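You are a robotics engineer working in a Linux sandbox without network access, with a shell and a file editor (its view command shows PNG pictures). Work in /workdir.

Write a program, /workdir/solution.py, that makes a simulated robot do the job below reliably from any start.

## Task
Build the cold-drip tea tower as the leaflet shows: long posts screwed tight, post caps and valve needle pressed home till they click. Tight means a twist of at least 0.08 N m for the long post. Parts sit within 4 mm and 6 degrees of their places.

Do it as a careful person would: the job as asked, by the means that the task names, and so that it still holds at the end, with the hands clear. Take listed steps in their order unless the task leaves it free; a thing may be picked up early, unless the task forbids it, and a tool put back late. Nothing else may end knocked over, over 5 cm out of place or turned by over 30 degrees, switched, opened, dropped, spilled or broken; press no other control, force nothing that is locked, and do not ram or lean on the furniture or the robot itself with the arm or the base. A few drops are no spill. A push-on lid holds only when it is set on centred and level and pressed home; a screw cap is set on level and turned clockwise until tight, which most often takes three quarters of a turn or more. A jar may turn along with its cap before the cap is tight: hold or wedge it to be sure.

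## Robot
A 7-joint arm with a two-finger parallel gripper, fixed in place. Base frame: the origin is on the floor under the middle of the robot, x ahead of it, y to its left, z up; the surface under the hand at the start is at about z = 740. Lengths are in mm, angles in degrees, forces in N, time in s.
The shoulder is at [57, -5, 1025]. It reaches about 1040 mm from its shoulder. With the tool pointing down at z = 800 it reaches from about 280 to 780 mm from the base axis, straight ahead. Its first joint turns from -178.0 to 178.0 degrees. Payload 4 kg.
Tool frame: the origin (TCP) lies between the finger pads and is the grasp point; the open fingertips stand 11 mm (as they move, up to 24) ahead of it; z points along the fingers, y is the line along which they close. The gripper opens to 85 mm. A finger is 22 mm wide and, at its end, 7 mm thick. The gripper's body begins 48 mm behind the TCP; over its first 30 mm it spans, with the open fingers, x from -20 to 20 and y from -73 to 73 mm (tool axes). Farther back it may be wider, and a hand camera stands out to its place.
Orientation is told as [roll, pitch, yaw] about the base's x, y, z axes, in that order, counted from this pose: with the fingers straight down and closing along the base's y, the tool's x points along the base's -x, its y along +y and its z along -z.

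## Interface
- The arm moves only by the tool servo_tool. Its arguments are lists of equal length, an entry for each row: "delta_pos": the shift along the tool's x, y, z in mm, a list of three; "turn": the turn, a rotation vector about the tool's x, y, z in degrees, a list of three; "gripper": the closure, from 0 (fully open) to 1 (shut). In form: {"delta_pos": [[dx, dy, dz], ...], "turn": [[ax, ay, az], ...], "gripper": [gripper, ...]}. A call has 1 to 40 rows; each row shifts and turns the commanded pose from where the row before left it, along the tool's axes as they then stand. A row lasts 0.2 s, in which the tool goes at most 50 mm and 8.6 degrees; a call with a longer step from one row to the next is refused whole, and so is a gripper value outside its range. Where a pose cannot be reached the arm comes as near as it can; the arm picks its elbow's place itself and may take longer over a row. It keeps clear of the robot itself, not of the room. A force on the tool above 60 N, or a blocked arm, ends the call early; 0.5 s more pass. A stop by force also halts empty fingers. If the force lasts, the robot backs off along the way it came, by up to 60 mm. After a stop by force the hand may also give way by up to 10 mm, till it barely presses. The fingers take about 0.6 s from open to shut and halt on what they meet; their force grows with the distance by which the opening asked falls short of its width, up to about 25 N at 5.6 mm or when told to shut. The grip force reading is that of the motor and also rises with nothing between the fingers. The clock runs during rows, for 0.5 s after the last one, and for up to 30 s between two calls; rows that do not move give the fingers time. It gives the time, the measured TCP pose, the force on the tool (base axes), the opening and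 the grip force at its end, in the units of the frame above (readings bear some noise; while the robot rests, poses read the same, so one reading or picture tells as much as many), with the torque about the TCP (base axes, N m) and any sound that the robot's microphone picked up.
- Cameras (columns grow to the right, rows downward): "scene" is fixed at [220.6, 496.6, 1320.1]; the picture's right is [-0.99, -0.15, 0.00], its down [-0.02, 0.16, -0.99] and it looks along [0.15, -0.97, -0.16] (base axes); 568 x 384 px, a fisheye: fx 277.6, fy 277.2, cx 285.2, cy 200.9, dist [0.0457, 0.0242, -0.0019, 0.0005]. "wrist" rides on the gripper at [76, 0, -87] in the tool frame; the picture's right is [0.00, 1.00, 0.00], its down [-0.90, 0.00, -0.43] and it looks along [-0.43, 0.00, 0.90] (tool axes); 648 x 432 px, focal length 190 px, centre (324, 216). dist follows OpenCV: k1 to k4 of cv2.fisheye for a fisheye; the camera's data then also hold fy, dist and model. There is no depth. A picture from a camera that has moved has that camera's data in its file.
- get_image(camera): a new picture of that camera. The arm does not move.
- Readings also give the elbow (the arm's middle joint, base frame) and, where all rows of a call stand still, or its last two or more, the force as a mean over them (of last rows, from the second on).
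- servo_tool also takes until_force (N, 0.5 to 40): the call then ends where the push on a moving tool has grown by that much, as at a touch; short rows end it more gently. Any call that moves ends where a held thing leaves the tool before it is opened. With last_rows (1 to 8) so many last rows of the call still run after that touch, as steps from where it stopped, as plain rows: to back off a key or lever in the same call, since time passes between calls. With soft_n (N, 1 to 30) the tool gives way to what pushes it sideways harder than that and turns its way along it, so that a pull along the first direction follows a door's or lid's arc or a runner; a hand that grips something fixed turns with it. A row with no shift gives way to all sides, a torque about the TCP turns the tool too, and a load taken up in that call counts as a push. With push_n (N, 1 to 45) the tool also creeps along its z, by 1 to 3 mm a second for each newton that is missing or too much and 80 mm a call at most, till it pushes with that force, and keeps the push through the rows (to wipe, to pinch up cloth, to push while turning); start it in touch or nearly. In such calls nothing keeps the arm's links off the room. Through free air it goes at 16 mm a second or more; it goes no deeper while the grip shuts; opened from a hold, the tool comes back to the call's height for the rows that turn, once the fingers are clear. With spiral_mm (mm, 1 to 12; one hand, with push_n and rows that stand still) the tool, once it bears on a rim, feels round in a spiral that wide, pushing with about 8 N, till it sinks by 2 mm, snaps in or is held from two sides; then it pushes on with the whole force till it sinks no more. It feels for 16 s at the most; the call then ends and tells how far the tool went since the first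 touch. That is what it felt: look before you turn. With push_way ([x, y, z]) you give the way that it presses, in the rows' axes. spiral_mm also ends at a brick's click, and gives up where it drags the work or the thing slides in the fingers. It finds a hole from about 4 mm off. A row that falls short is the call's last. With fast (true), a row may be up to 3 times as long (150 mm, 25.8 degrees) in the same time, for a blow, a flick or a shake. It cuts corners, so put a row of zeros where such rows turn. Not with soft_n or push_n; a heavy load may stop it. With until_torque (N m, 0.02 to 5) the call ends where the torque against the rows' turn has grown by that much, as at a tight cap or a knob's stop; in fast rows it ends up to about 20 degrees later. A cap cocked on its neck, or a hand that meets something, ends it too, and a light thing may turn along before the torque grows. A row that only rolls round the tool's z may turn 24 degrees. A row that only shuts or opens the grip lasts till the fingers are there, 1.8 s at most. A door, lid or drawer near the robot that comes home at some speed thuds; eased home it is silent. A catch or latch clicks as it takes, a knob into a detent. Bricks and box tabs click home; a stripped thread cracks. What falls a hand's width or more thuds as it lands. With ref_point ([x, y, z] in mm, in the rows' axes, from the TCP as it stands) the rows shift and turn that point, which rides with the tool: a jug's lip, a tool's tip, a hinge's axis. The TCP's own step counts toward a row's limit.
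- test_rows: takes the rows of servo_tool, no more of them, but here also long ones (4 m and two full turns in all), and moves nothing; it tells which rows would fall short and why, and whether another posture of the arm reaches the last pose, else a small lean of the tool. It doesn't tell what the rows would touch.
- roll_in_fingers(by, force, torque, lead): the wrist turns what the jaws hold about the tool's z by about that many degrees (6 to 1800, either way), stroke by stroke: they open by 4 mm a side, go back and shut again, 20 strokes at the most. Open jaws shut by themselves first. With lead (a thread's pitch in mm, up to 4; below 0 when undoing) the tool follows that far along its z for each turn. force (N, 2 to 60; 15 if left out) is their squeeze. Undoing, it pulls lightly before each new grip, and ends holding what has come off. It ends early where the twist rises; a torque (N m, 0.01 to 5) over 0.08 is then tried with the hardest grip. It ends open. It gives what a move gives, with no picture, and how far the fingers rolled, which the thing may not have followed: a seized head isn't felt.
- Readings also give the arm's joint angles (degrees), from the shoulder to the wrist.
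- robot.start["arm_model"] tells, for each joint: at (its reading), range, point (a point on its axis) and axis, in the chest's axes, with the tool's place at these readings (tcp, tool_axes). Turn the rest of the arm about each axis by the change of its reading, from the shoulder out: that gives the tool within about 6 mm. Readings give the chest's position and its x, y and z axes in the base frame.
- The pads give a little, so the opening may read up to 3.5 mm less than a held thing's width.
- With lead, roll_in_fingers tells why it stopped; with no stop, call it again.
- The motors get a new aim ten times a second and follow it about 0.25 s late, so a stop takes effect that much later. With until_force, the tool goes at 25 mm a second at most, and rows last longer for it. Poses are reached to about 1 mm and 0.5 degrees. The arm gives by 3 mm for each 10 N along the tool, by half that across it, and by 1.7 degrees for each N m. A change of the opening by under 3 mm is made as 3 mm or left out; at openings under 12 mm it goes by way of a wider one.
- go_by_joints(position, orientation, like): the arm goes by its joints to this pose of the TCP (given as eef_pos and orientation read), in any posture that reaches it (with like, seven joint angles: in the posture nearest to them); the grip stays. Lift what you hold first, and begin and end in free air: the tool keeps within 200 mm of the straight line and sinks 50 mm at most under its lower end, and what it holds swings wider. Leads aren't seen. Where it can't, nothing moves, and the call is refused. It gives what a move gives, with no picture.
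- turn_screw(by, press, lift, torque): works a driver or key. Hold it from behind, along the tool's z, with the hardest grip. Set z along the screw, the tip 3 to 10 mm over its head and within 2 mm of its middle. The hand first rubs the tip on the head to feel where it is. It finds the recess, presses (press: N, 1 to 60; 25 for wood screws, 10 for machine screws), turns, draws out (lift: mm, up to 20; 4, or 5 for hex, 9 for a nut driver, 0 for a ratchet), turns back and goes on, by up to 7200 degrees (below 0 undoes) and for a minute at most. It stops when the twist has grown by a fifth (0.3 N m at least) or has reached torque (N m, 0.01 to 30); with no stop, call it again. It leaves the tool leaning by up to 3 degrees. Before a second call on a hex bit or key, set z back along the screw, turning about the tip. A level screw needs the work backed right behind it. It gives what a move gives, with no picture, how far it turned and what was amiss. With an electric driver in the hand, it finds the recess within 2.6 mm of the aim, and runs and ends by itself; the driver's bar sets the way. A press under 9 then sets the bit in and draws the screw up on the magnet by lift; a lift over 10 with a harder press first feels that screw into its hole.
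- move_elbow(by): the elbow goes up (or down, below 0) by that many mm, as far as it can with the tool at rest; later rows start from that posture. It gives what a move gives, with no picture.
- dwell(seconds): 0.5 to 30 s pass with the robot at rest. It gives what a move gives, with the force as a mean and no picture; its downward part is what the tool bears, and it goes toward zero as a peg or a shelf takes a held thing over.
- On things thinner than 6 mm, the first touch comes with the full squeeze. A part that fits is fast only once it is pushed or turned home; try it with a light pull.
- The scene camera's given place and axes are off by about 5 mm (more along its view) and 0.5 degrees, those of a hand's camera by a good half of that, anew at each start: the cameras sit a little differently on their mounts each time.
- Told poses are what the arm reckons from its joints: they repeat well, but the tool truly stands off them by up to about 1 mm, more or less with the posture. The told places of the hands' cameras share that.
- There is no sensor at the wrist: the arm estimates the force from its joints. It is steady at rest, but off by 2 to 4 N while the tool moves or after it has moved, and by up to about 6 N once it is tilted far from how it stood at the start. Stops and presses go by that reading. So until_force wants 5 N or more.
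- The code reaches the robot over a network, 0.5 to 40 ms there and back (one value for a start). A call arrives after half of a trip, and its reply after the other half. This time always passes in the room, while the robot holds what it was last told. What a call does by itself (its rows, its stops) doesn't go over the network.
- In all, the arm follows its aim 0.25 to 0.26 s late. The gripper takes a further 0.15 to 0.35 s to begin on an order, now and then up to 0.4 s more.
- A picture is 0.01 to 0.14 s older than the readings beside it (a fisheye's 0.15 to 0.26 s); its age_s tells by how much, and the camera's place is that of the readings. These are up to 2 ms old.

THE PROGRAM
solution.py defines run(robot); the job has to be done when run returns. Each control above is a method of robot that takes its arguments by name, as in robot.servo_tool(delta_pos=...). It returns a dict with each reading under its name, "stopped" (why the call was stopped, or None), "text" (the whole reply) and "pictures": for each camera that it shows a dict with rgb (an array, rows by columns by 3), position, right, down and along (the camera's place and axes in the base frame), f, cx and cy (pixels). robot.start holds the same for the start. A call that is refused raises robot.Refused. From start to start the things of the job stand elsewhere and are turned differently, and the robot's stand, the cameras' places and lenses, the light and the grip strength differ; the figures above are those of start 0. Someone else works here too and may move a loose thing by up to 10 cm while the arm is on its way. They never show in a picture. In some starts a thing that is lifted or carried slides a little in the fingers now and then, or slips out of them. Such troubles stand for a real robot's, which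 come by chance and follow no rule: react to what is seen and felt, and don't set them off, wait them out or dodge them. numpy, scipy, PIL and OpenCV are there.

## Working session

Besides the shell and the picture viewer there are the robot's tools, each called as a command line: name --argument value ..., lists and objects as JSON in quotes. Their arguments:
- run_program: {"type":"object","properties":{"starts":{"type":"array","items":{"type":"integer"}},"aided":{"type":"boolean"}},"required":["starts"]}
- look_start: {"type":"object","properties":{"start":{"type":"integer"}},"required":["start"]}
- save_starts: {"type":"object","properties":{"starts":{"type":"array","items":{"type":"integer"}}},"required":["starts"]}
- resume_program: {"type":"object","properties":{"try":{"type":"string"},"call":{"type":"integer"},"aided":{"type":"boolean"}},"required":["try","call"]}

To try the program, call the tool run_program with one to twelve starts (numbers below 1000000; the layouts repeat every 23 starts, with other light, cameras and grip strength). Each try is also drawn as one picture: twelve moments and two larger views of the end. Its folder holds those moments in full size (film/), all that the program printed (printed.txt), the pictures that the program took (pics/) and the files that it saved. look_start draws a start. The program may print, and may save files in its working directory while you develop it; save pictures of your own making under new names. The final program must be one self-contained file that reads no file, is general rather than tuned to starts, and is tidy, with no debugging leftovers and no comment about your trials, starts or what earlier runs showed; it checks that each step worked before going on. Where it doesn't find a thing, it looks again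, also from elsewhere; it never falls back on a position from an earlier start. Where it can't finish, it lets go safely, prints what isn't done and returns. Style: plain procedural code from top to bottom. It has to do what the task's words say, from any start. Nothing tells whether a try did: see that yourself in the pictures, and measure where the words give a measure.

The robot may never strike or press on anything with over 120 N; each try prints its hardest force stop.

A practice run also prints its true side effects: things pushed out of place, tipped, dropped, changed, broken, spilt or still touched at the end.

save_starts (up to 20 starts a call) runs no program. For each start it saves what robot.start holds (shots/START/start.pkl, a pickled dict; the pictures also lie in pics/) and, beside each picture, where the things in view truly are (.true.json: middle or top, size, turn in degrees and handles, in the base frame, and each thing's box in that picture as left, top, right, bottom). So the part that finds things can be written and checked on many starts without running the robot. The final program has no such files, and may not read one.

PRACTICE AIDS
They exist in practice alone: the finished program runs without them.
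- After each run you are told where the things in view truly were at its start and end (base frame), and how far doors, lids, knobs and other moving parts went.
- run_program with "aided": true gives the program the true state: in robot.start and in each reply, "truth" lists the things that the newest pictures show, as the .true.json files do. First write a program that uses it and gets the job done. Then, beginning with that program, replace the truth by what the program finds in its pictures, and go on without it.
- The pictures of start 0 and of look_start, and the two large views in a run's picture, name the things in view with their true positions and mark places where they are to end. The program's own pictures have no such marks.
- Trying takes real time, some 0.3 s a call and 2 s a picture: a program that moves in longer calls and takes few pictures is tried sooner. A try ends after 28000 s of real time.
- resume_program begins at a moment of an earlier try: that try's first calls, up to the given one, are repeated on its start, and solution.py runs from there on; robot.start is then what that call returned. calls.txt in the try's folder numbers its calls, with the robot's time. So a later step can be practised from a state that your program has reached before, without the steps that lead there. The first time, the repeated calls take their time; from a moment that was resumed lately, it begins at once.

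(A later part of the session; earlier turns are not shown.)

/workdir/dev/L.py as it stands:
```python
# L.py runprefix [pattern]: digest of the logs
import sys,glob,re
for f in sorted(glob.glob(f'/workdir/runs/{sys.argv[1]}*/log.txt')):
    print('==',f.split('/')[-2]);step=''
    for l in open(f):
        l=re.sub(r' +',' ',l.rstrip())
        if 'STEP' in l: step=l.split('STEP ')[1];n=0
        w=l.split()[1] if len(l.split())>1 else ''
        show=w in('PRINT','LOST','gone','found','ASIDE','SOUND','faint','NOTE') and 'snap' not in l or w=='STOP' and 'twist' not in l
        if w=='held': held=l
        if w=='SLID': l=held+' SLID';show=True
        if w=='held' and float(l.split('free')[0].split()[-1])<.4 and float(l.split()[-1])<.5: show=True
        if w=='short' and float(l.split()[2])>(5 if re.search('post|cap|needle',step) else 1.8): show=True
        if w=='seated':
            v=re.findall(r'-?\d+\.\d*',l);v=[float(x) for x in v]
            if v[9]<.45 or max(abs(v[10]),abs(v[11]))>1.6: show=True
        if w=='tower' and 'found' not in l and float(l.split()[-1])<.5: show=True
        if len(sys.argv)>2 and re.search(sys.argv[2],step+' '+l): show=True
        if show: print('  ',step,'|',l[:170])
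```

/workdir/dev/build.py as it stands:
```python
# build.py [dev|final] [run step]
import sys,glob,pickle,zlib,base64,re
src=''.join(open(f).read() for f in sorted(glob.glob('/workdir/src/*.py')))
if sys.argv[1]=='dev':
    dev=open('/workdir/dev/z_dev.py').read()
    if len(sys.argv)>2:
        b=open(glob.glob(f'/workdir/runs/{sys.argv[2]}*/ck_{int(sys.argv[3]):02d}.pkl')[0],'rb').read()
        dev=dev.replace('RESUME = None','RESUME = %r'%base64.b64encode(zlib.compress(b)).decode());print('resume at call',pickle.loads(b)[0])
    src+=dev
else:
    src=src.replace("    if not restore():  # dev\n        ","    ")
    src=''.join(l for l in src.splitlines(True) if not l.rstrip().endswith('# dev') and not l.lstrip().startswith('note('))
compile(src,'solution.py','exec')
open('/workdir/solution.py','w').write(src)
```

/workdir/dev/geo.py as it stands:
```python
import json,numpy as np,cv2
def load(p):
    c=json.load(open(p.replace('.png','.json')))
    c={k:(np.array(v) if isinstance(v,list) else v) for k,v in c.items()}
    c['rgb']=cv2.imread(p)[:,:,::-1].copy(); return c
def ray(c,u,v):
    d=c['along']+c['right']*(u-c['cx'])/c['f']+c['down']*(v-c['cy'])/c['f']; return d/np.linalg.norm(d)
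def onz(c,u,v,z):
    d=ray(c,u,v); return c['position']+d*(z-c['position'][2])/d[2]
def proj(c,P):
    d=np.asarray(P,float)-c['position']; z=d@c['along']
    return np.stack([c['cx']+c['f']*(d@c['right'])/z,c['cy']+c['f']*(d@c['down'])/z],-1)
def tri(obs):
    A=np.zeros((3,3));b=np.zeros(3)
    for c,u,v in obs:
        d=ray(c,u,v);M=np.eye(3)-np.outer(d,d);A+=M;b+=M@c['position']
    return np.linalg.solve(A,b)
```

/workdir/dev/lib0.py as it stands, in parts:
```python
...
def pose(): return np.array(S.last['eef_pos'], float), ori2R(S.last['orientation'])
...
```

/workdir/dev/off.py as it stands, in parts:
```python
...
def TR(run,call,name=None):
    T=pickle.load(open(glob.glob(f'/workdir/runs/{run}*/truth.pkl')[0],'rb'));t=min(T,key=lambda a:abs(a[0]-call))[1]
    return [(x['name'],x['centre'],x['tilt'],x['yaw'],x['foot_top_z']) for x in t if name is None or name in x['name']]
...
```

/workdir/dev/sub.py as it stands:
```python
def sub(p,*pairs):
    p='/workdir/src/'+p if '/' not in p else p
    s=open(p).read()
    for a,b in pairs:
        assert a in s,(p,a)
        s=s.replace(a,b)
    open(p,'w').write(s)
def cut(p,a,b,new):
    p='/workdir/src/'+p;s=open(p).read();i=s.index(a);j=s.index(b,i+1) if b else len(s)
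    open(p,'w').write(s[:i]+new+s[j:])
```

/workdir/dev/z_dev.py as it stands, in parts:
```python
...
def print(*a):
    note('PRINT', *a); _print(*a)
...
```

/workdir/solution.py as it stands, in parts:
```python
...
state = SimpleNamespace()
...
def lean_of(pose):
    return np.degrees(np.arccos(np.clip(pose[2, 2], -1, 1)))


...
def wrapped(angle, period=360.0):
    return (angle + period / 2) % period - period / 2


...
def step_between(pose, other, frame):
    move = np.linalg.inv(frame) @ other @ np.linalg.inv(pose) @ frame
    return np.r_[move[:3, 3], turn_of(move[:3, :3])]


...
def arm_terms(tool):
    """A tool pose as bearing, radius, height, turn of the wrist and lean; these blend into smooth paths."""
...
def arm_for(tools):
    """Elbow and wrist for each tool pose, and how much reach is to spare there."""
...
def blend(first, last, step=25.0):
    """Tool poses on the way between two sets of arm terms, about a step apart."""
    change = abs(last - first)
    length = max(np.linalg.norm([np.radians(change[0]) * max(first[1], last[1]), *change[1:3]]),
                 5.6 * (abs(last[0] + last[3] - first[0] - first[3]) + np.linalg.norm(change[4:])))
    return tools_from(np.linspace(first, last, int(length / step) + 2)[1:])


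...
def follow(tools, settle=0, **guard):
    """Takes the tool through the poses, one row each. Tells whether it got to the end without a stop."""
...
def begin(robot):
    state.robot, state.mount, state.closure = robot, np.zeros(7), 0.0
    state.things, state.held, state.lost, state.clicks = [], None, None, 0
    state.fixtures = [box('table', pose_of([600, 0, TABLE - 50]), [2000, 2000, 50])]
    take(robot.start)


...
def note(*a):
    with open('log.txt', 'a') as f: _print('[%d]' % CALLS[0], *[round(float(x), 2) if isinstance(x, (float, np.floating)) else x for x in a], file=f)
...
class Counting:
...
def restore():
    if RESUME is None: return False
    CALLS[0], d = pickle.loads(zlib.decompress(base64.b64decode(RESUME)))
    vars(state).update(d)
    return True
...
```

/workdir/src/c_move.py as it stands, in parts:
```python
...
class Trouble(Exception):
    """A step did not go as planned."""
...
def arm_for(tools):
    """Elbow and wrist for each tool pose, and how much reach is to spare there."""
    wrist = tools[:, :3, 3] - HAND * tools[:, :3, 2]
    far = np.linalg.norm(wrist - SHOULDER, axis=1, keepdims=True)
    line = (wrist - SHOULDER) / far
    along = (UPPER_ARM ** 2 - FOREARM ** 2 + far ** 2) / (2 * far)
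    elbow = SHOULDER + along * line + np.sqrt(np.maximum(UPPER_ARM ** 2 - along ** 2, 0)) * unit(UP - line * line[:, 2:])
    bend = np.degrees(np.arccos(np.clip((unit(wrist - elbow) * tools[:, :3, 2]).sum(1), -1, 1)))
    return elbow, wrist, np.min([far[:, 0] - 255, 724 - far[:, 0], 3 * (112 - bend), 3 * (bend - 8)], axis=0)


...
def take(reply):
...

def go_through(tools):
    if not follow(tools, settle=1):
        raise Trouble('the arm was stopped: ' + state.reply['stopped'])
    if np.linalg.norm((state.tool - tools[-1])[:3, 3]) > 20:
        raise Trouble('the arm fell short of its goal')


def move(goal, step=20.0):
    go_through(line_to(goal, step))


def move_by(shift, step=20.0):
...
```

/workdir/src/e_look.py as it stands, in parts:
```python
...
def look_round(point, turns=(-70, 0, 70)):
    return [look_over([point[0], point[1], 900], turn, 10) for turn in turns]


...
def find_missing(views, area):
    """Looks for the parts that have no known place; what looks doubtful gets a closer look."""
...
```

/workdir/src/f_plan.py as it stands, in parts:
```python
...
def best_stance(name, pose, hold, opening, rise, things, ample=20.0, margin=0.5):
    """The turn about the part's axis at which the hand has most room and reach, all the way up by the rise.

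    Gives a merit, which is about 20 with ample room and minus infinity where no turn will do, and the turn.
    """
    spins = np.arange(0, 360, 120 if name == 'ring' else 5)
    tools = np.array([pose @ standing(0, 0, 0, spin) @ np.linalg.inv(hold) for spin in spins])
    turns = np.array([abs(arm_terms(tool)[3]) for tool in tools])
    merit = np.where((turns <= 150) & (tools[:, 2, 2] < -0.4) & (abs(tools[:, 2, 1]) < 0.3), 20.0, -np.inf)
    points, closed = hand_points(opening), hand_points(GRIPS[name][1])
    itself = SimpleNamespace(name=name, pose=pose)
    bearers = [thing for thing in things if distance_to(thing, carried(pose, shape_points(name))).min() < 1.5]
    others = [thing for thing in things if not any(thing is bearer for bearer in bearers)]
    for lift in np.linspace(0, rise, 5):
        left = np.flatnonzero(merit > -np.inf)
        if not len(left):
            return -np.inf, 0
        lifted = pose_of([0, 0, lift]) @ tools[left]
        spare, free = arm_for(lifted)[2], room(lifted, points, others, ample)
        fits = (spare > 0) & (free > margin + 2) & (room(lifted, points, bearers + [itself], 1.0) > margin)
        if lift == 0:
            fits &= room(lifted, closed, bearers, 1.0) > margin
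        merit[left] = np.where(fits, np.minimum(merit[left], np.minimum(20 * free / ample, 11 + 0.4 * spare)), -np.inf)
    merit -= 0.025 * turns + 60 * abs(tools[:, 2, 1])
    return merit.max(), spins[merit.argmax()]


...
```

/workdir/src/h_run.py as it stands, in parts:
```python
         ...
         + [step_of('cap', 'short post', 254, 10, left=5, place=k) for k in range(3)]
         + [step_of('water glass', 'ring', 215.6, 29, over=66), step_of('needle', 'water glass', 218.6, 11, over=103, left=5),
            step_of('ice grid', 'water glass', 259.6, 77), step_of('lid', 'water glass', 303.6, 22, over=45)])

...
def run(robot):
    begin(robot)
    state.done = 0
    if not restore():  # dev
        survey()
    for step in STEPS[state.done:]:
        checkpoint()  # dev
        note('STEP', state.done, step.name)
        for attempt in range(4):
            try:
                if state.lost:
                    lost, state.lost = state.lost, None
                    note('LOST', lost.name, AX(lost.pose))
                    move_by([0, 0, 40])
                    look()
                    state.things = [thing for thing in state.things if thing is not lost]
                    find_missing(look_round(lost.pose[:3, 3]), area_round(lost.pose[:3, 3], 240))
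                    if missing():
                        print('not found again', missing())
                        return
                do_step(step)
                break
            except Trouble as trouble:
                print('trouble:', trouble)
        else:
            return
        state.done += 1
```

```bash
cd /workdir; python dev/L.py 024; sed -n '/STEP 13/,$p' runs/024_start49/log.txt | cut -c1-170 | grep -v "hover\|width\| at \|in hand"
```

```text
== 024_start46
   3 carafe | [120] held [ 0.29 0.02 -0.1 -0.04 -0.27 0. ] 0.35 free [ 0.49 0.04 -0.3 -0.04 -0.46 0. ] 0.37
   9 short post | [239] faint short post 0.43
   11 short post | [289] SOUND heard: thud
   11 short post | [289] STOP stopped in row 14: the held thing left the tool; the commanded pose is now the measured one
   11 short post | [289] PRINT trouble: the short post slipped out of the fingers
   11 short post | [289] LOST short post [597.48 82.39 943.7 -0.02 0.1 ]
   11 short post | [297] PRINT not found again {'short post': 1}
   11 short post | [297] PRINT END done 11 cpu 36 time 730.5
== 024_start47
   0 long post | [38] ASIDE water glass [ 653.58 -428.49 769.7 1.06 -57.29] [ 414.52 -518.81 769.7 -32.33 47.31]
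   8 spreader | [254] held [-0.99 0.15 -0.41 0. 0.06 -0. ] 0.3 free [ 0.8 -0.06 3.88 0.05 -0.73 0. ] 0.88 SLID
   12 ring | [339] held [-0.17 0.16 0.18 0.15 -0.23 -0.03] 0.34 free [-0.31 0.12 4.76 -0.58 -0.11 -0.04] 0.96 SLID
   16 water glass | [428] PRINT trouble: there is no clear way for the arm
   16 water glass | [429] PRINT trouble: there is no clear way for the arm
   16 water glass | [430] PRINT trouble: there is no clear way for the arm
   16 water glass | [431] PRINT trouble: there is no clear way for the arm
   16 water glass | [431] PRINT END done 16 cpu 42 time 925.4
== 024_start48
   1 long post | [71] held [ 0.62 0.18 0.49 -0.07 0.04 0. ] 0.71 free [ 0.12 0.18 2.16 -0.1 0.53 0. ] 0.85 SLID
   6 leaf glass | [179] STOP stopped in row 4: the held thing left the tool; the commanded pose is now the measured one
   6 leaf glass | [179] PRINT trouble: the leaf glass slipped out of the fingers
   6 leaf glass | [179] LOST leaf glass [ 698.47 -159.84 801.6 -0.24 0.27]
   6 leaf glass | [197] STOP stopped in row 5: the held thing left the tool; the commanded pose is now the measured one
   6 leaf glass | [197] PRINT trouble: the leaf glass slipped out of the fingers
   6 leaf glass | [197] LOST leaf glass [ 697.31 -165.55 857.54 -23.3 -51.9 ]
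   6 leaf glass | [205] ASIDE leaf glass [ 692.93 -186.95 763.61 -15.78 -54.72] [596.4 79.23 763.61 -56.34 -8.32]
   6 leaf glass | [229] faint leaf glass 0.29
   6 leaf glass | [236] PRINT trouble: there is no clear way for the arm
   6 leaf glass | [236] PRINT trouble: there is no clear way for the arm
   6 leaf glass | [236] PRINT END done 6 cpu 41 time 641.5
== 024_start49
   1 long post | [77] short 10.17 [ 1.14 -0.65] [-0.8, 1.9, -1.7] [-0.11, -0.1, 0.33]
   13 cap | [332] faint cap 0.27
   15 cap | [426] found again [('cap', array([ 367.93, -608.97, 740. , 0. , 0. ]), np.float64(0.71))]
   15 cap | [426] PRINT trouble: the cap was moved
   15 cap | [429] faint cap 0.3
   17 needle | [499] seated [-0.64 -0.52 0.28 0.13 -1.23 0. ] 0.88 tight [-0.16 -0.6 ] 0.61 off seat [ 2.47 -0.38]
   19 lid | [543] PRINT END done 20 cpu 48 time 1114.2
[329] STEP 13 cap
[329]   way [ 390.74 -127.36  740.      0.      0.  ] merit 18.78 open 37 tilt 0.0 terms [-21.06 354.42 767.5  -48.94  -0.     0.  ]
[332]   faint cap 0.27
[335]   close [ 0.33  0.07 -0.  ] 0.91 off [-0.71 -0.17 -0.35  0.39 -0.11 -0.25]
[341]   held [-0.47 -0.02 -0.32  0.    0.   -0.  ] 0.68 free [-0.16 -0.09 -0.96 -0.   -0.77 -0.  ] 0.71
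[341]   tower [ 0.24 -0.12  0.01 -0.05 -0.06  0.24] 0.82
[347]     short 1.29 [0.78 0.83] [-0.2, 1.4, -0.9] [-0.2, -0.05, 0.05]
[348]     SOUND heard: snap
[348]   pressed [550.4, -27.4, 1021.2] [-0.5, -0.2, 23.0] 1
[351]   eased [550.1, -27.5, 1021.3] [1.6, -0.4, 7.0] 1
[355]   tower [ 0.34  0.23 -0.24  0.02  0.06 -0.25] 0.85
[355]   seated [-0.39 -0.27  0.16  0.89  0.18  0.  ] 0.76 tight [-0.34 -0.19] 0.7 off seat [0.85 0.16]
[355] STEP 14 cap
[355]   way [ 390.49 -171.07  740.      0.      0.  ] merit 19.94 open 37 tilt 0.0 terms [-27.37 372.15 767.5    2.37  -0.     0.  ]
[361]   close [ 0.27  0.03 -0.  ] 0.59 off [-0.22 -0.74 -0.44  0.01 -0.18  0.24]
[367]   held [-0.2   0.06 -0.13 -0.01  0.    0.  ] 0.42 free [ 0.01  0.1  -0.62 -0.    0.23  0.  ] 0.42
[367]   tower [ 0.18  0.18  0.33 -0.1   0.06 -0.62] 0.89
[373]     short 1.69 [0.33 0.05] [-1.2, -1.0, 1.2] [0.16, -0.08, 0.14]
[374]     SOUND heard: snap
[374]   pressed [546.3, -141.8, 1021.9] [-4.0, 1.8, 21.6] 2
[377]   eased [546.3, -141.7, 1022.0] [-0.6, 1.0, 7.5] 2
[381]   tower [-0.22 -0.04 -0.12 -0.06  0.   -0.07] 0.88
[381]   seated [-0.78  0.02  0.39 -1.05  0.45  0.  ] 0.67 tight [-0.68  0.05] 0.65 off seat [ 1.12 -0.33]
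[381] STEP 15 cap
[381]   way [ 364.59 -550.05  740.      0.      0.  ] merit 19.96 open 37 tilt 0.0 terms [-61.02 628.76 767.5    1.02  -0.    -0.  ]
[387]   close [-0.38 -0.38 -0.  ] 0.23 off [-0.81  1.15  0.06 -0.07 -0.18  0.18]
[426] found again [('cap', array([ 367.93, -608.97,  740.  ,    0.  ,    0.  ]), np.float64(0.71))]
[426] PRINT trouble: the cap was moved
[426]   way [ 367.93 -608.97  740.      0.      0.  ] merit 12.55 open 37 tilt 10.0 terms [-63.04 681.55 769.04 118.04  -8.83  -4.7 ]
[429]   faint cap 0.3
[432]   close [-0.37 -0.42 -0.  ] 0.66 off [-0.65 -0.19  0.24 -0.02  0.12  0.11]
[437]   held [ 0.24 -0.18  0.2   0.   -0.05 -0.  ] 0.65 free [-0.04 -0.2   0.69  0.01 -0.47 -0.  ] 0.64
[437]   tower [-0.05 -0.45  0.07  0.36  0.12  0.62] 0.91
[443]     short 0.76 [-0.07  0.29] [-0.8, 1.2, -0.8] [-0.13, -0.1, 0.12]
[444]     SOUND heard: snap
[444]   pressed [647.4, -86.9, 1024.4] [-1.8, 1.7, 19.9] 3
[447]   eased [647.4, -87.0, 1024.4] [-0.7, 1.0, 7.6] 3
[451]   tower [0.34 0.01 0.08 0.08 0.06 0.02] 0.94
[451]   seated [ 0.14  0.29 -0.21 -0.52 -1.12 -0.  ] 0.78 tight [-0.07  0.05] 0.8 off seat [-0.35  0.11]
[451] STEP 16 water glass
[451]   way [ 692.91 -572.12  740.      0.     -0.  ] merit 5.55 open 77.4 tilt 32.0 terms [-42.12 848.86 824.22   2.12   1.19 -31.98]
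[457]   close [-0.26 -0.23 -0.  ] 0.45 off [ 0.96  0.26 -0.86  0.14  0.23  0.27]
[463]   held [-0.66 -0.16  0.86  0.37 -0.18  0.  ] 0.62 free [ 0.4  -0.03  0.92  0.04  3.11  0.  ] 0.56
[463]   tower [-0.67  0.15 -0.37  0.    0.   -0.  ] 1.0
[469]     short -0.49 [ 1.21 -0.25] [-1.2, 1.6, -2.0] [-0.18, -0.5, 0.09]
[473]   tower [-0.07 -0.11  0.05 -0.02  0.   -0.6 ] 0.54
[473]   seated [ 0.98 -1.03 -0.16 -0.63 -1.95 -0.  ] 0.68 tight [-0.45 -0.57] 0.53 off seat [ 0.85 -0.7 ]
[473] STEP 17 needle
[473]   way [407.27 293.28 746.     0.     0.  ] merit 15.44 open 26 tilt 10.0 terms [ 40.18 452.75 867.04  -0.18  -0.03 -10.  ]
[479]   close [-0.04  0.33 -0.  ] 0.85 off [ 0.63 -0.46 -0.29 -0.04  0.19  0.13]
[485]   held [ 0.03 -0.05 -0.02  0.01  0.15  0.  ] 0.69 free [-0.06 -0.11 -0.87 -0.01  0.53 -0.  ] 0.75
[485]   tower [ 0.54 -0.3   0.29  0.04 -0.08 -0.01] 0.64
[485]   bearer [-0.11 -0.06] 0.54
[491]     short 4.67 [0.71 0.73] [0.4, 1.6, -0.1] [-0.2, 0.02, 0.23]
[492]     SOUND heard: snap
[492]   pressed [579.4, -87.2, 1080.6] [-2.0, 3.0, 15.5] 4
[495]   eased [579.6, -87.2, 1080.6] [-0.4, 2.8, 5.4] 4
[499]   tower [ 0.08  0.09 -0.34 -0.07 -0.07 -0.02] 0.65
[499]   bearer [-0.01 -0.  ] 0.61
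[499]   seated [-0.64 -0.52  0.28  0.13 -1.23  0.  ] 0.88 tight [-0.16 -0.6 ] 0.61 off seat [ 2.47 -0.38]
[499] STEP 18 ice grid
[499]   way [ 806.54 -227.89  740.      0.     -0.  ] merit 10.94 open 33 tilt 20.0 terms [-16.98 776.87 818.78   1.98   0.69 -19.99]
[505]   close [ 0.15 -0.01 -0.  ] 0.77 off [ 0.24 -1.16 -0.87  0.19  0.29  0.02]
[511]   held [ 0.02 -0.25  0.11  0.08 -0.11  0.  ] 0.68 free [-0.26 -0.3   0.64  0.07 -0.05  0.  ] 0.69
[511]   tower [-0.5   0.21  0.14 -0.02 -0.04  0.37] 0.78
[511]   bearer [-0.01 -0.02] 0.7
[517]     short -1.48 [ 1.42 -0.28] [-0.8, 1.1, -0.5] [-0.04, -0.34, 0.19]
[521]   tower [ 0.07 -0.04 -0.32  0.05 -0.03  0.36] 0.71
[521]   bearer [-0.04 -0.03] 0.65
[521]   seated [-0.27 -0.48 -0.66 -0.05  0.13  0.  ] 0.84 tight [-0.15 -0.43] 0.84 off seat [ 1.17 -0.7 ]
[521] STEP 19 lid
[521]   way [ 474.36 -417.66  740.     -0.     -0.  ] merit 19.95 open 78 tilt 0.0 terms [-45.23 588.33 766.69   0.23   0.     0.  ]
[527]   close [-0.07  0.08 -0.  ] 0.83 off [-0.53 -1.57  0.43  0.06 -0.06  0.07]
[533]   held [-0.51 -0.3  -0.07  0.03 -0.08 -0.  ] 0.83 free [-0.71 -0.29  0.23  0.07 -0.48  0.  ] 0.82
[533]   tower [ 0.51 -0.02  0.29 -0.08  0.03  0.04] 0.86
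[533]   bearer [ 0.01 -0.05] 0.82
[539]     short -0.4 [0.69 0.34] [-0.8, -0.4, -0.9] [-0.02, 0.03, 0.08]
[543]   tower [ 0.14 -0.04  0.05 -0.06  0.04  0.01] 0.77
[543]   bearer [ 0.04 -0.15] 0.93
[543]   seated [-0.88 -0.9  -1.12  0.21  1.31  0.  ] 0.79 tight [-0.34 -0.83] 0.78 off seat [ 0.18 -0.28]
[543] PRINT END done 20 cpu 48 time 1114.2
```

View /workdir/runs/024_start49/film.png

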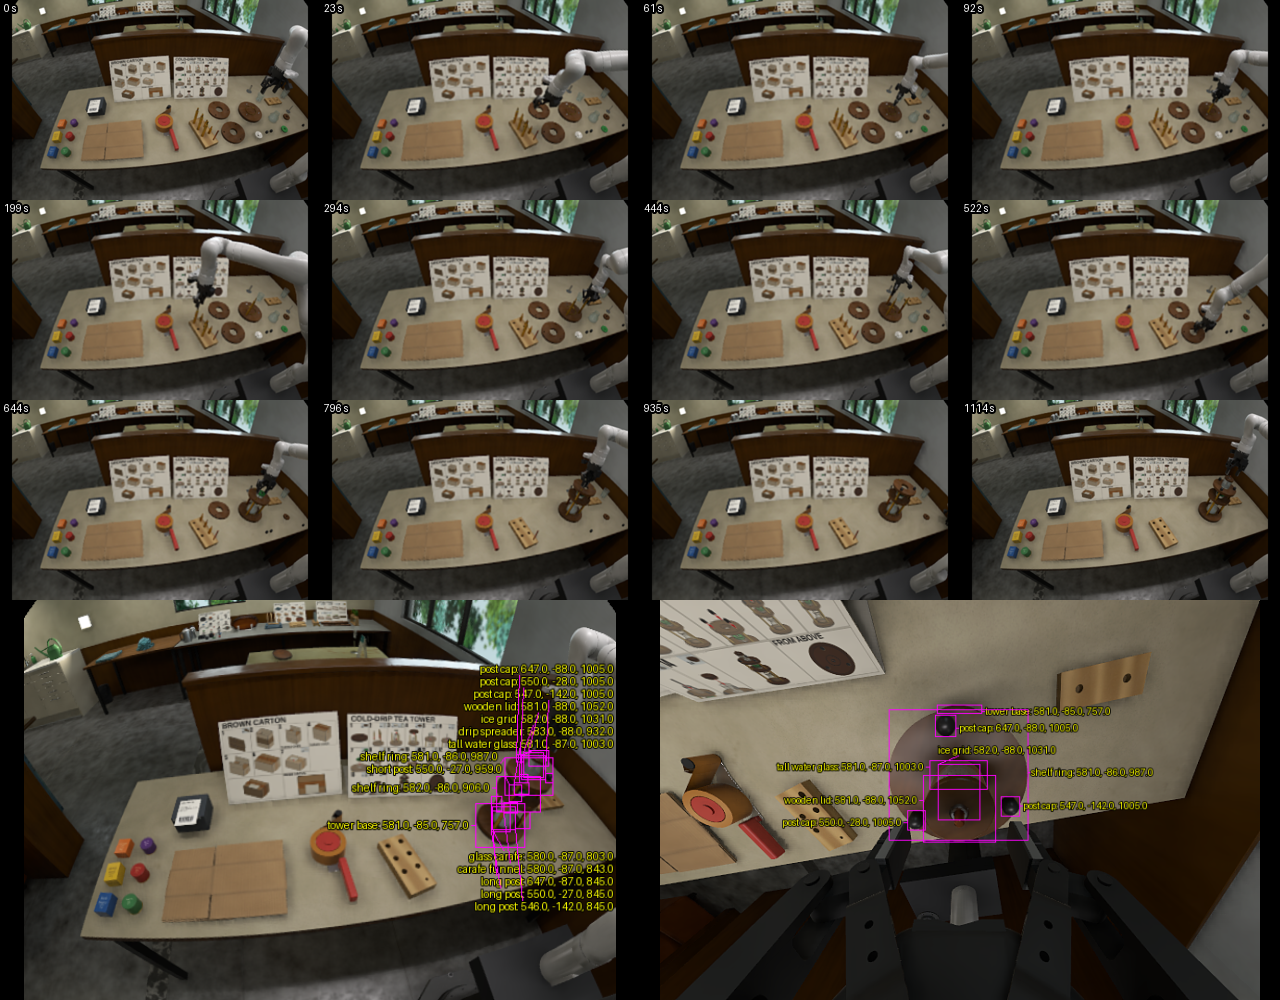

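```bash
cd /workdir && grep -A8 "STEP 16" runs/024_start47/log.txt | cut -c1-200; sed -n '/STEP 6/,$p' runs/024_start48/log.txt | cut -c1-200; tail -3 runs/024_start47/calls.txt | cut -c1-200; python - <<'E'
exec(open('/workdir/dev/off.py').read())
print(TR('024_start49',543))
import pickle
d=pickle.load(open('shots/0/start.pkl','rb'));print(d['arm_model'])
E
```

```text
[427] STEP 16 water glass
[427]   way [ 414.86 -518.95  769.7   -32.33   47.31] merit 3.56 open 77.4 tilt 32.0 terms [-55.63 544.45 774.01  -0.02  -0.02 -58.  ]
[428] PRINT trouble: there is no clear way for the arm
[428]   way [ 414.86 -518.95  769.7   -32.33   47.31] merit 3.56 open 77.4 tilt 32.0 terms [-55.63 544.45 774.01  -0.02  -0.02 -58.  ]
[429] PRINT trouble: there is no clear way for the arm
[429]   way [ 414.86 -518.95  769.7   -32.33   47.31] merit 3.56 open 77.4 tilt 32.0 terms [-55.63 544.45 774.01  -0.02  -0.02 -58.  ]
[430] PRINT trouble: there is no clear way for the arm
[430]   way [ 414.86 -518.95  769.7   -32.33   47.31] merit 3.56 open 77.4 tilt 32.0 terms [-55.63 544.45 774.01  -0.02  -0.02 -58.  ]
[431] PRINT trouble: there is no clear way for the arm
[170] STEP 6 leaf glass
[170]   way [ 700.15 -162.07  740.      0.     -0.  ] merit 19.98 open 77.4 tilt 0.0 terms [-14.21 660.34 815.83  -0.79   0.     0.  ]
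[173]   hover [-1.    3.68 -0.  ] 1.0
[176]   close [-0.07  0.26 -0.  ] 0.77 off [ 0.39 -0.52  0.3   0.28  0.02 -0.16]
[177]   width 58.8
[177]   in hand [-0.5  -0.    0.87  0.   -0.1  -0.  ]
[179]     STOP stopped in row 4: the held thing left the tool; the commanded pose is now the measured one
[179] PRINT trouble: the leaf glass slipped out of the fingers
[179] LOST leaf glass [ 698.47 -159.84  801.6    -0.24    0.27]
[187]   way [ 696.78 -164.25  763.61  -23.    -52.1 ] merit 0.76 open 77.4 tilt 32.0 terms [-21.25 649.54 776.53  87.43  51.65  -2.32]
[190]   hover [-0.63 -0.61 -0.  ] 0.78
[193]   close [ 0.25 -0.59 -0.  ] 0.47 off [ 1.53  0.22  0.35  0.11 -0.17  0.02]
[195]   width 57.5
[195]   in hand [-0.96 -0.   -0.54  0.   -0.2   0.  ]
[197]     STOP stopped in row 5: the held thing left the tool; the commanded pose is now the measured one
[197] PRINT trouble: the leaf glass slipped out of the fingers
[197] LOST leaf glass [ 697.31 -165.55  857.54  -23.3   -51.9 ]
[205] ASIDE leaf glass [ 692.93 -186.95  763.61  -15.78  -54.72] [596.4   79.23 763.61 -56.34  -8.32]
[205]   way [ 692.93 -186.95  763.61  -15.78  -54.72] merit -29.92 open 77.4 tilt 45.0 terms [-23.08 663.37 780.7  101.59  39.57  -2.84]
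[208]   hover [-0.21 -0.15 -0.  ] 0.76
[211]   close [-0.34 -0.08  0.  ] 0.46 off [ 0.69 -0.95  0.31 -0.03 -0.09  0.03]
[213]   width 57.1
[213]   in hand [-0.48 -0.   -0.26 -0.   -0.01  0.  ]
[217]   held [-0.54 -0.25  1.63  0.08 -0.15 -0.  ] 0.49 free [-1.27 -0.16  2.76  0.13 -0.02 -0.  ] 0.55
[221]     at 9.39 [ 0.29 -0.04 -0.19 -0.02  0.06  0.29]
[223]     short -2.16 [ 0.54 -0.45] [-0.1, -1.7, 4.0] [0.23, -0.03, 0.15]
[226]   way [596.93  78.77 763.61 -56.34  -8.32] merit -3.68 open 77.4 tilt 45.0 terms [  8.34 466.16 780.83   0.06   0.04 -38.7 ]
[229]   faint leaf glass 0.29
[229]   hover [-1.9   5.88  0.  ] 0.39
[232]   close [ 0.01  0.05 -0.  ] 0.31 off [-0.18  1.21  1.15  0.87 -0.05 -1.1 ]
[234]   width 57.1
[234]   in hand [-1.06 -0.   -0.61  0.   -0.1  -0.  ]
[236] PRINT trouble: there is no clear way for the arm
[236] PRINT trouble: there is no clear way for the arm
[236] PRINT END done 6 cpu 41 time 641.5
429 923.1 s servo_tool
430 924.2 s servo_tool
431 925.4 s servo_tool
[('tower base', [581.0, -85.0, 757.0], 0, -92.0, [740.0, 775.0]), ('short post', [647.0, -88.0, 959.0], 0, 58.0, [913.0, 1004.0]), ('short post', [550.0, -27.0, 959.0], 0, 67.0, [913.0, 1004.0]), ('shelf ring', [582.0, -86.0, 906.0], 0, 148.0, [898.0, 913.0]), ('shelf ring', [581.0, -86.0, 987.0], 0, 148.0, [979.0, 994.0]), ('glass carafe', [580.0, -87.0, 803.0], 0, -22.0, [764.0, 842.0]), ('carafe funnel', [580.0, -87.0, 843.0], 0, 16.0, [835.0, 852.0]), ('short leaf glass', [583.0, -86.0, 894.0], 0, -53.0, [858.0, 930.0]), ('tall water glass', [581.0, -87.0, 1003.0], 0, 6.0, [956.0, 1050.0]), ('stemmed leaf filter', [583.0, -87.0, 910.0], 0, 162.0, [873.0, 947.0]), ('drip spreader', [583.0, -88.0, 932.0], 0, 8.0, [923.0, 940.0]), ('ice grid', [582.0, -88.0, 1031.0], 0, -90.0, [998.0, 1064.0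]), ('wooden lid', [581.0, -88.0, 1052.0], 0, 111.0, [1043.0, 1060.0]), ('long post', [647.0, -87.0, 845.0], 0, 56.0, [764.0, 926.0]), ('post cap', [547.0, -142.0, 1005.0], 0, 52.0, [994.0, 1015.0]), ('long post', [550.0, -27.0, 845.0], 0, 68.0, [764.0, 926.0])]
{'at': [-30.8, 25.88, 12.74, 84.76, -6.03, 70.06, -135.73], 'range': [[-175.0, 175.0], [-126.0, 126.0], [-175.0, 175.0], [2.0, 145.0], [-175.0, 175.0], [-117.0, 117.0], [-175.0, 175.0]], 'point': [[60.0, 0.0, -128.4], [57.2, -4.6, 0.0], [132.9, -57.1, 189.3], [216.0, -99.4, 378.0], [360.4, -231.6, 306.1], [431.8, -301.0, 269.9], [432.1, -300.5, 102.5]], 'axis': [[0.0, 0.0, 1.0], [0.5121, 0.859, 0.0], [-0.3749, 0.2235, -0.8997], [0.6699, 0.7362, -0.0963], [-0.6724, 0.6565, 0.3417], [0.6992, 0.7149, 0.0025], [-0.0012, -0.0023, 1.0]], 'slides': [False, False, False, False, False, False, False], 'tcp': [432.3, -300.2, -39.6], 'tool_axes': [[-1.0, 0.0018, -0.0012], [0.0017, 1.0, 0.0023], [0.0012, 0.0023, -1.0]]}
```

```bash
cd /workdir && cat > dev/exp.py <<'E'

def run(robot):
    begin(Counting(robot)); restore(); state.done=0
    def go(t,tag):
        start=arm_terms(state.tool);j=state.reply['joint angles'][6];start[3]=j+wrapped(start[3]-j) if lean_of(state.tool)>170 else start[3]
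        tools=blend(start,np.array(t,float),44.)
        t0=state.reply['time_s'];ok=follow(tools,settle=1)
        e,w,s=arm_for(tools[-1:])
        note(tag,np.array(t),'err',step_between(tools[-1],state.tool,tools[-1]).round(0),'j',np.round(state.reply['joint angles']),'elbow off',(np.array(state.reply['elbow'])-e[0]).round(),'spare',s.round(),arm_for(tools)[2].min().round(),'dt %.1f/%.1f'%(state.reply['time_s']-t0,len(tools)*.2+.7),state.reply['stopped'])
    home=[-20,500,1020,0,0,0]
    go(home,'home')
    for t in ([-20,544,930,0,0,-58],[-20,544,930,0,8,-58],[-20,650,1000,0,0,-85],[-20,600,1000,0,40,-72],[-20,600,1000,0,-40,-72],[-20,500,1000,90,85,0],[-20,500,1000,-90,-85,0],[-20,450,1000,60,74,-42],[-20,450,1000,-90,45,0],[-20,450,900,140,30,40],[-20,350,900,0,0,40],[-20,520,900,150,0,-45],[-20,400,900,0,0,-20]):
        t=np.array(t,float)
        if np.hypot(*t[4:])>70 and t[3]==0: t[3]=np.degrees(np.arctan2(t[4],-t[5]))
        go(t,'    ');go(home,'home')
E
python dev/build.py dev 024_start46 0 && cat dev/exp.py >> solution.py
```

```text
resume at call 38
```

resume_program --try "024_start46" --call 38

```text
start 46: the program ran to its end; ended at 178 s after 27 calls; force stops 0; side effects: none; picture: runs/025_start46/film.png
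truly, at the start (base frame, mm): tower base middle [523.0, -44.0, 757.0], turned -90.0 degrees; short post middle [465.0, 362.0, 791.0], turned 74.0 degrees; short post middle [513.0, 348.0, 791.0], turned 74.0 degrees; short post middle [561.0, 334.0, 791.0], turned 74.0 degrees; shelf ring middle [401.0, 168.0, 747.0], turned 111.0 degrees; shelf ring middle [627.0, 207.0, 747.0], turned 174.0 degrees; glass carafe middle [765.0, -150.0, 779.0], turned -96.0 degrees; carafe funnel middle [670.0, 52.0, 748.0], turned 20.0 degrees; short leaf glass middle [588.0, -520.0, 776.0], turned -136.0 degrees; tall water glass middle [801.0, -289.0, 787.0], turned 45.0 degrees; stemmed leaf filter middle [442.0, -525.0, 777.0], turned 58.0 degrees; drip spreader middle [464.0, -360.0, 748.0], turned 108.0 degrees; ice grid middle [531.0, -191.0, 773.0], turned 80.0 degrees; wooden lid middle [430.0, -258.0, 748.0], turned -175.0 degrees; long post middle [479.0, 408.0, 827.0], turned 74.0 degrees; post cap middle [672.0, -132.0, 750.0], turned 172.0 degrees
truly, at the end (base frame, mm): tower base middle [523.0, -44.0, 757.0], turned -90.0 degrees; short post middle [465.0, 362.0, 791.0], turned 74.0 degrees; short post middle [513.0, 348.0, 791.0], turned 74.0 degrees; short post middle [561.0, 334.0, 791.0], turned 74.0 degrees; shelf ring middle [401.0, 168.0, 747.0], turned 111.0 degrees; shelf ring middle [627.0, 207.0, 747.0], turned 174.0 degrees; glass carafe middle [765.0, -150.0, 779.0], turned -96.0 degrees; carafe funnel middle [670.0, 52.0, 748.0], turned 20.0 degrees; short leaf glass middle [588.0, -520.0, 776.0], turned -136.0 degrees; tall water glass middle [801.0, -289.0, 787.0], turned 45.0 degrees; stemmed leaf filter middle [442.0, -525.0, 777.0],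 turned 58.0 degrees; drip spreader middle [464.0, -360.0, 748.0], turned 108.0 degrees; ice grid middle [531.0, -191.0, 773.0], turned 80.0 degrees; wooden lid middle [430.0, -258.0, 748.0], turned -175.0 degrees; long post middle [479.0, 408.0, 827.0], turned 74.0 degrees; post cap middle [672.0, -132.0, 750.0], turned 172.0 degrees
```

```bash
cd /workdir && sed 's/  */ /g; s/\. / /g' runs/025_start46/log.txt | cut -c1-200
```

```text
[39] home [ -20 500 1020 0 0 0] err [-1 -0 -1 -0 1 0.] j [-35 29 -25 75 12 78 -10.] elbow off [-20 -56 -5.] spare [104.] 104.0 dt 4.8/4.7 None
[40] [-20 544 930 0 0 -58.] err [-1 0 0 -0 -0 -0.] j [ -2 29 24 137 13 -43 -17.] elbow off [20 55 -5.] spare [35.] -6.0 dt 3.1/2.3 None
[41] home [ -20 500 1020 0 0 0] err [-0 1 0 0 0 0.] j [-30 28 -16 75 8 78 -6.] elbow off [-13 -38 -3.] spare [104.] -8.0 dt 3.1/2.3 None
[42] [-20 544 930 0 8 -58.] err [ 1 -0 0 0 -0 -0.] j [-48 32 -28 135 4 -40 8.] elbow off [-38 -76 -10.] spare [37.] 8.0 dt 2.9/2.3 None
[43] home [ -20 500 1020 0 0 0] err [-1 -0 0 0 0 0.] j [-28 28 -14 75 6 77 -5.] elbow off [-12 -32 -2.] spare [104.] 8.0 dt 2.9/2.3 None
[44] [ -20 650 1000 0 0 -85.] err [-0 0 0 -0 0 0.] j [-10 43 14 127 1 -75 -10.] elbow off [17 41 -5.] spare [87.] -16.0 dt 3.5/2.9 None
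[45] home [ -20 500 1020 0 0 0] err [-0 0 -1 -0 0 -0.] j [-30 28 -17 75 8 78 -6.] elbow off [-13 -39 -2.] spare [104.] -16.0 dt 3.5/2.9 None
[46] [ -20 600 1000 29.05 40 -72 ] err [-0 -0 1 -0 0 0.] j [-89 82 -82 121 4 -23 79.] elbow off [-200 -223 -250.] spare [109.] 78.0 dt 3.7/3.7 None
[47] home [ -20 500 1020 0 0 0] err [ 0 0 -0 -0 -0 -0.] j [-29 29 -15 74 7 78 -6.] elbow off [ -9 -35 -4.] spare [104.] 77.0 dt 3.8/3.7 None
[48] [ -20 600 1000 -29.05 -40 -72 ] err [-1 -0 -0 0 -0 -0.] j [ 12 41 11 123 124 67 -171.] elbow off [-3 33 -1.] spare [109.] 79.0 dt 4.4/3.7 None
[49] home [ -20 500 1020 0 0 0] err [ 0 0 -0 0 1 -0.] j [-36 30 -27 75 13 78 -10.] elbow off [-20 -59 -7.] spare [104.] 78.0 dt 4.3/3.7 None
[50] [ -20 500 1000 90 85 0.] err [-1 0 -1 -0 -0 0.] j [-80 80 -72 74 -12 78 104.] elbow off [-162 -128 -142.] spare [10.] 10.0 dt 5.3/5.3 None
[51] home [ -20 500 1020 0 0 0] err [-0 0 -1 0 -0 0.] j [-35 30 -26 74 13 78 -10.] elbow off [-17 -58 -8.] spare [104.] 17.0 dt 5.3/5.3 None
[52] [ -20 500 1000 -90 -85 0.] err [-1 0 -0 0 0 0.] j [ 20 59 16 76 55 100 -135.] elbow off [-9 44 -4.] spare [10.] 10.0 dt 5.4/5.3 None
[53] home [ -20 500 1020 0 0 0] err [ 0 -0 -0 0 -0 0.] j [-36 30 -26 74 13 79 -10.] elbow off [-16 -60 -9.] spare [104.] 17.0 dt 5.3/5.3 None
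[54] [ -20 450 1000 60 74 -42.] err [ 0 -0 -0 -0 -0 -0.] j [-105 80 -78 115 -18 33 109.] elbow off [-255 -135 -222.] spare [68.] 68.0 dt 4.5/4.5 None
[55] home [ -20 500 1020 0 0 0] err [ 0 -0 0 0 0 -0.] j [-35 30 -25 75 12 78 -10.] elbow off [-17 -57 -6.] spare [104.] 79.0 dt 4.6/4.5 None
[56] [ -20 450 1000 -90 45 0.] err [ 0 1 -0 0 -0 -0.] j [-56 34 -16 87 -33 80 -57.] elbow off [-33 -34 -4.] spare [82.] 82.0 dt 4.3/4.3 None
[57] home [ -20 500 1020 0 0 0] err [ 1 -0 1 -0 0 -0.] j [-34 30 -24 75 12 78 -10.] elbow off [-15 -56 -7.] spare [104.] 85.0 dt 4.4/4.3 None
[58] [-20 450 900 140 30 40.] err [1 0 0 0 0 0.] j [-51 73 -62 52 20 112 123.] elbow off [ -67 -121 -78.] spare [0.] 0.0 dt 5.7/5.7 None
[59] home [ -20 500 1020 0 0 0] err [ 0 0 -0 -0 -0 0.] j [-35 30 -25 74 12 79 -10.] elbow off [-15 -57 -8.] spare [104.] 4.0 dt 5.7/5.7 None
[60] [-20 350 900 0 0 40.] err [-0 1 1 -0 0 -0.] j [-33 47 -22 82 10 94 -12.] elbow off [-23 -69 -11.] spare [55.] 55.0 dt 2.0/1.9 None
[61] home [ -20 500 1020 0 0 0] err [ 1 1 0 -0 -0 -0.] j [-35 30 -26 74 13 79 -10.] elbow off [-15 -59 -9.] spare [104.] 61.0 dt 1.9/1.9 None
[62] [-20 520 900 150 0 -45.] err [ 0 -0 1 -0 -0 0.] j [-48 30 -37 131 144 28 12.] elbow off [ -29 -100 -18.] spare [41.] -17.0 dt 6.3/5.7 None
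[63] home [ -20 500 1020 0 0 0] err [ 0 -0 -0 0 0 0.] j [ 19 46 82 77 135 -94 -144.] elbow off [110 153 -83.] spare [104.] -19.0 dt 6.3/5.7 None
[64] [-20 400 900 0 0 -20.] err [-1 0 -0 0 -0 -0.] j [ 39 35 87 129 115 -48 -113.] elbow off [109 181 -70.] spare [33.] 33.0 dt 1.7/1.5 None
[65] home [ -20 500 1020 0 0 0] err [-0 -0 -0 -1 0 0.] j [ 19 45 81 77 136 -92 -145.] elbow off [106 155 -79.] spare [104.] 81.0 dt 1.6/1.5 None
```

```bash
cd /workdir && python - <<'E'
exec(open('dev/sub.py').read())
sub('c_move.py',("3 * (112 - bend), 3 * (bend - 8)]","3 * (112 - bend)]"),
("""def go_through(tools):
    if not follow(tools, settle=1):
        raise Trouble('the arm was stopped: ' + state.reply['stopped'])
""","""def go_through(tools):
    \"\"\"Moves through free air. A leaning tool makes the elbow swing aside, so it is then put up again now and then.\"\"\"
    rows = 7 if min(lean_of(tool) for tool in tools) < 150 else len(tools)
    for first in range(0, len(tools), rows):
        if not follow(tools[first:first + rows], settle=1):
            raise Trouble('the arm was stopped: ' + state.reply['stopped'])
        sunk = arm_for(state.tool[None])[0][0, 2] - state.reply['elbow'][2]
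        if sunk > 20:
            take(state.robot.move_elbow(by=sunk))
            note('  elbow', sunk, arm_for(state.tool[None])[0][0] - state.reply['elbow'], state.reply['joint angles'])
"""))
sub('f_plan.py',("(turns <= 150) &","(turns <= 150 - 0.5 * np.degrees(np.arccos(-tools[:, 2, 2]))) &"))
sub('h_run.py',("'water glass', 215.6","'water glass', 216"),("218.6","219"),("259.6, 77","258, 79"),("303.6","303"),
("""                    find_missing(look_round(lost.pose[:3, 3]),""","""                    find_missing(look_round(lost.pose[:3, 3], (-140, -70, 0, 70, 140)),"""))
E
python dev/build.py dev
```

```text
Traceback (most recent call last):
  File "<stdin>", line 18, in <module>
  File "<string>", line 5, in sub
AssertionError: ('/workdir/src/h_run.py', "'water glass', 215.6")
```

```bash
cd /workdir && python - <<'E'
exec(open('dev/sub.py').read())
sub('h_run.py',("'ring', 215.6","'ring', 216"),("218.6","219"),("259.6, 77","258, 79"),("303.6","303"),
("""                    find_missing(look_round(lost.pose[:3, 3]),""","""                    find_missing(look_round(lost.pose[:3, 3], (-140, -70, 0, 70, 140)),"""))
E
python dev/build.py dev; grep -n "move_elbow\|112 - bend" solution.py
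```

```text
439:    return elbow, wrist, np.min([far[:, 0] - 255, 724 - far[:, 0], 3 * (112 - bend)], axis=0)
605:            take(state.robot.move_elbow(by=sunk))
```

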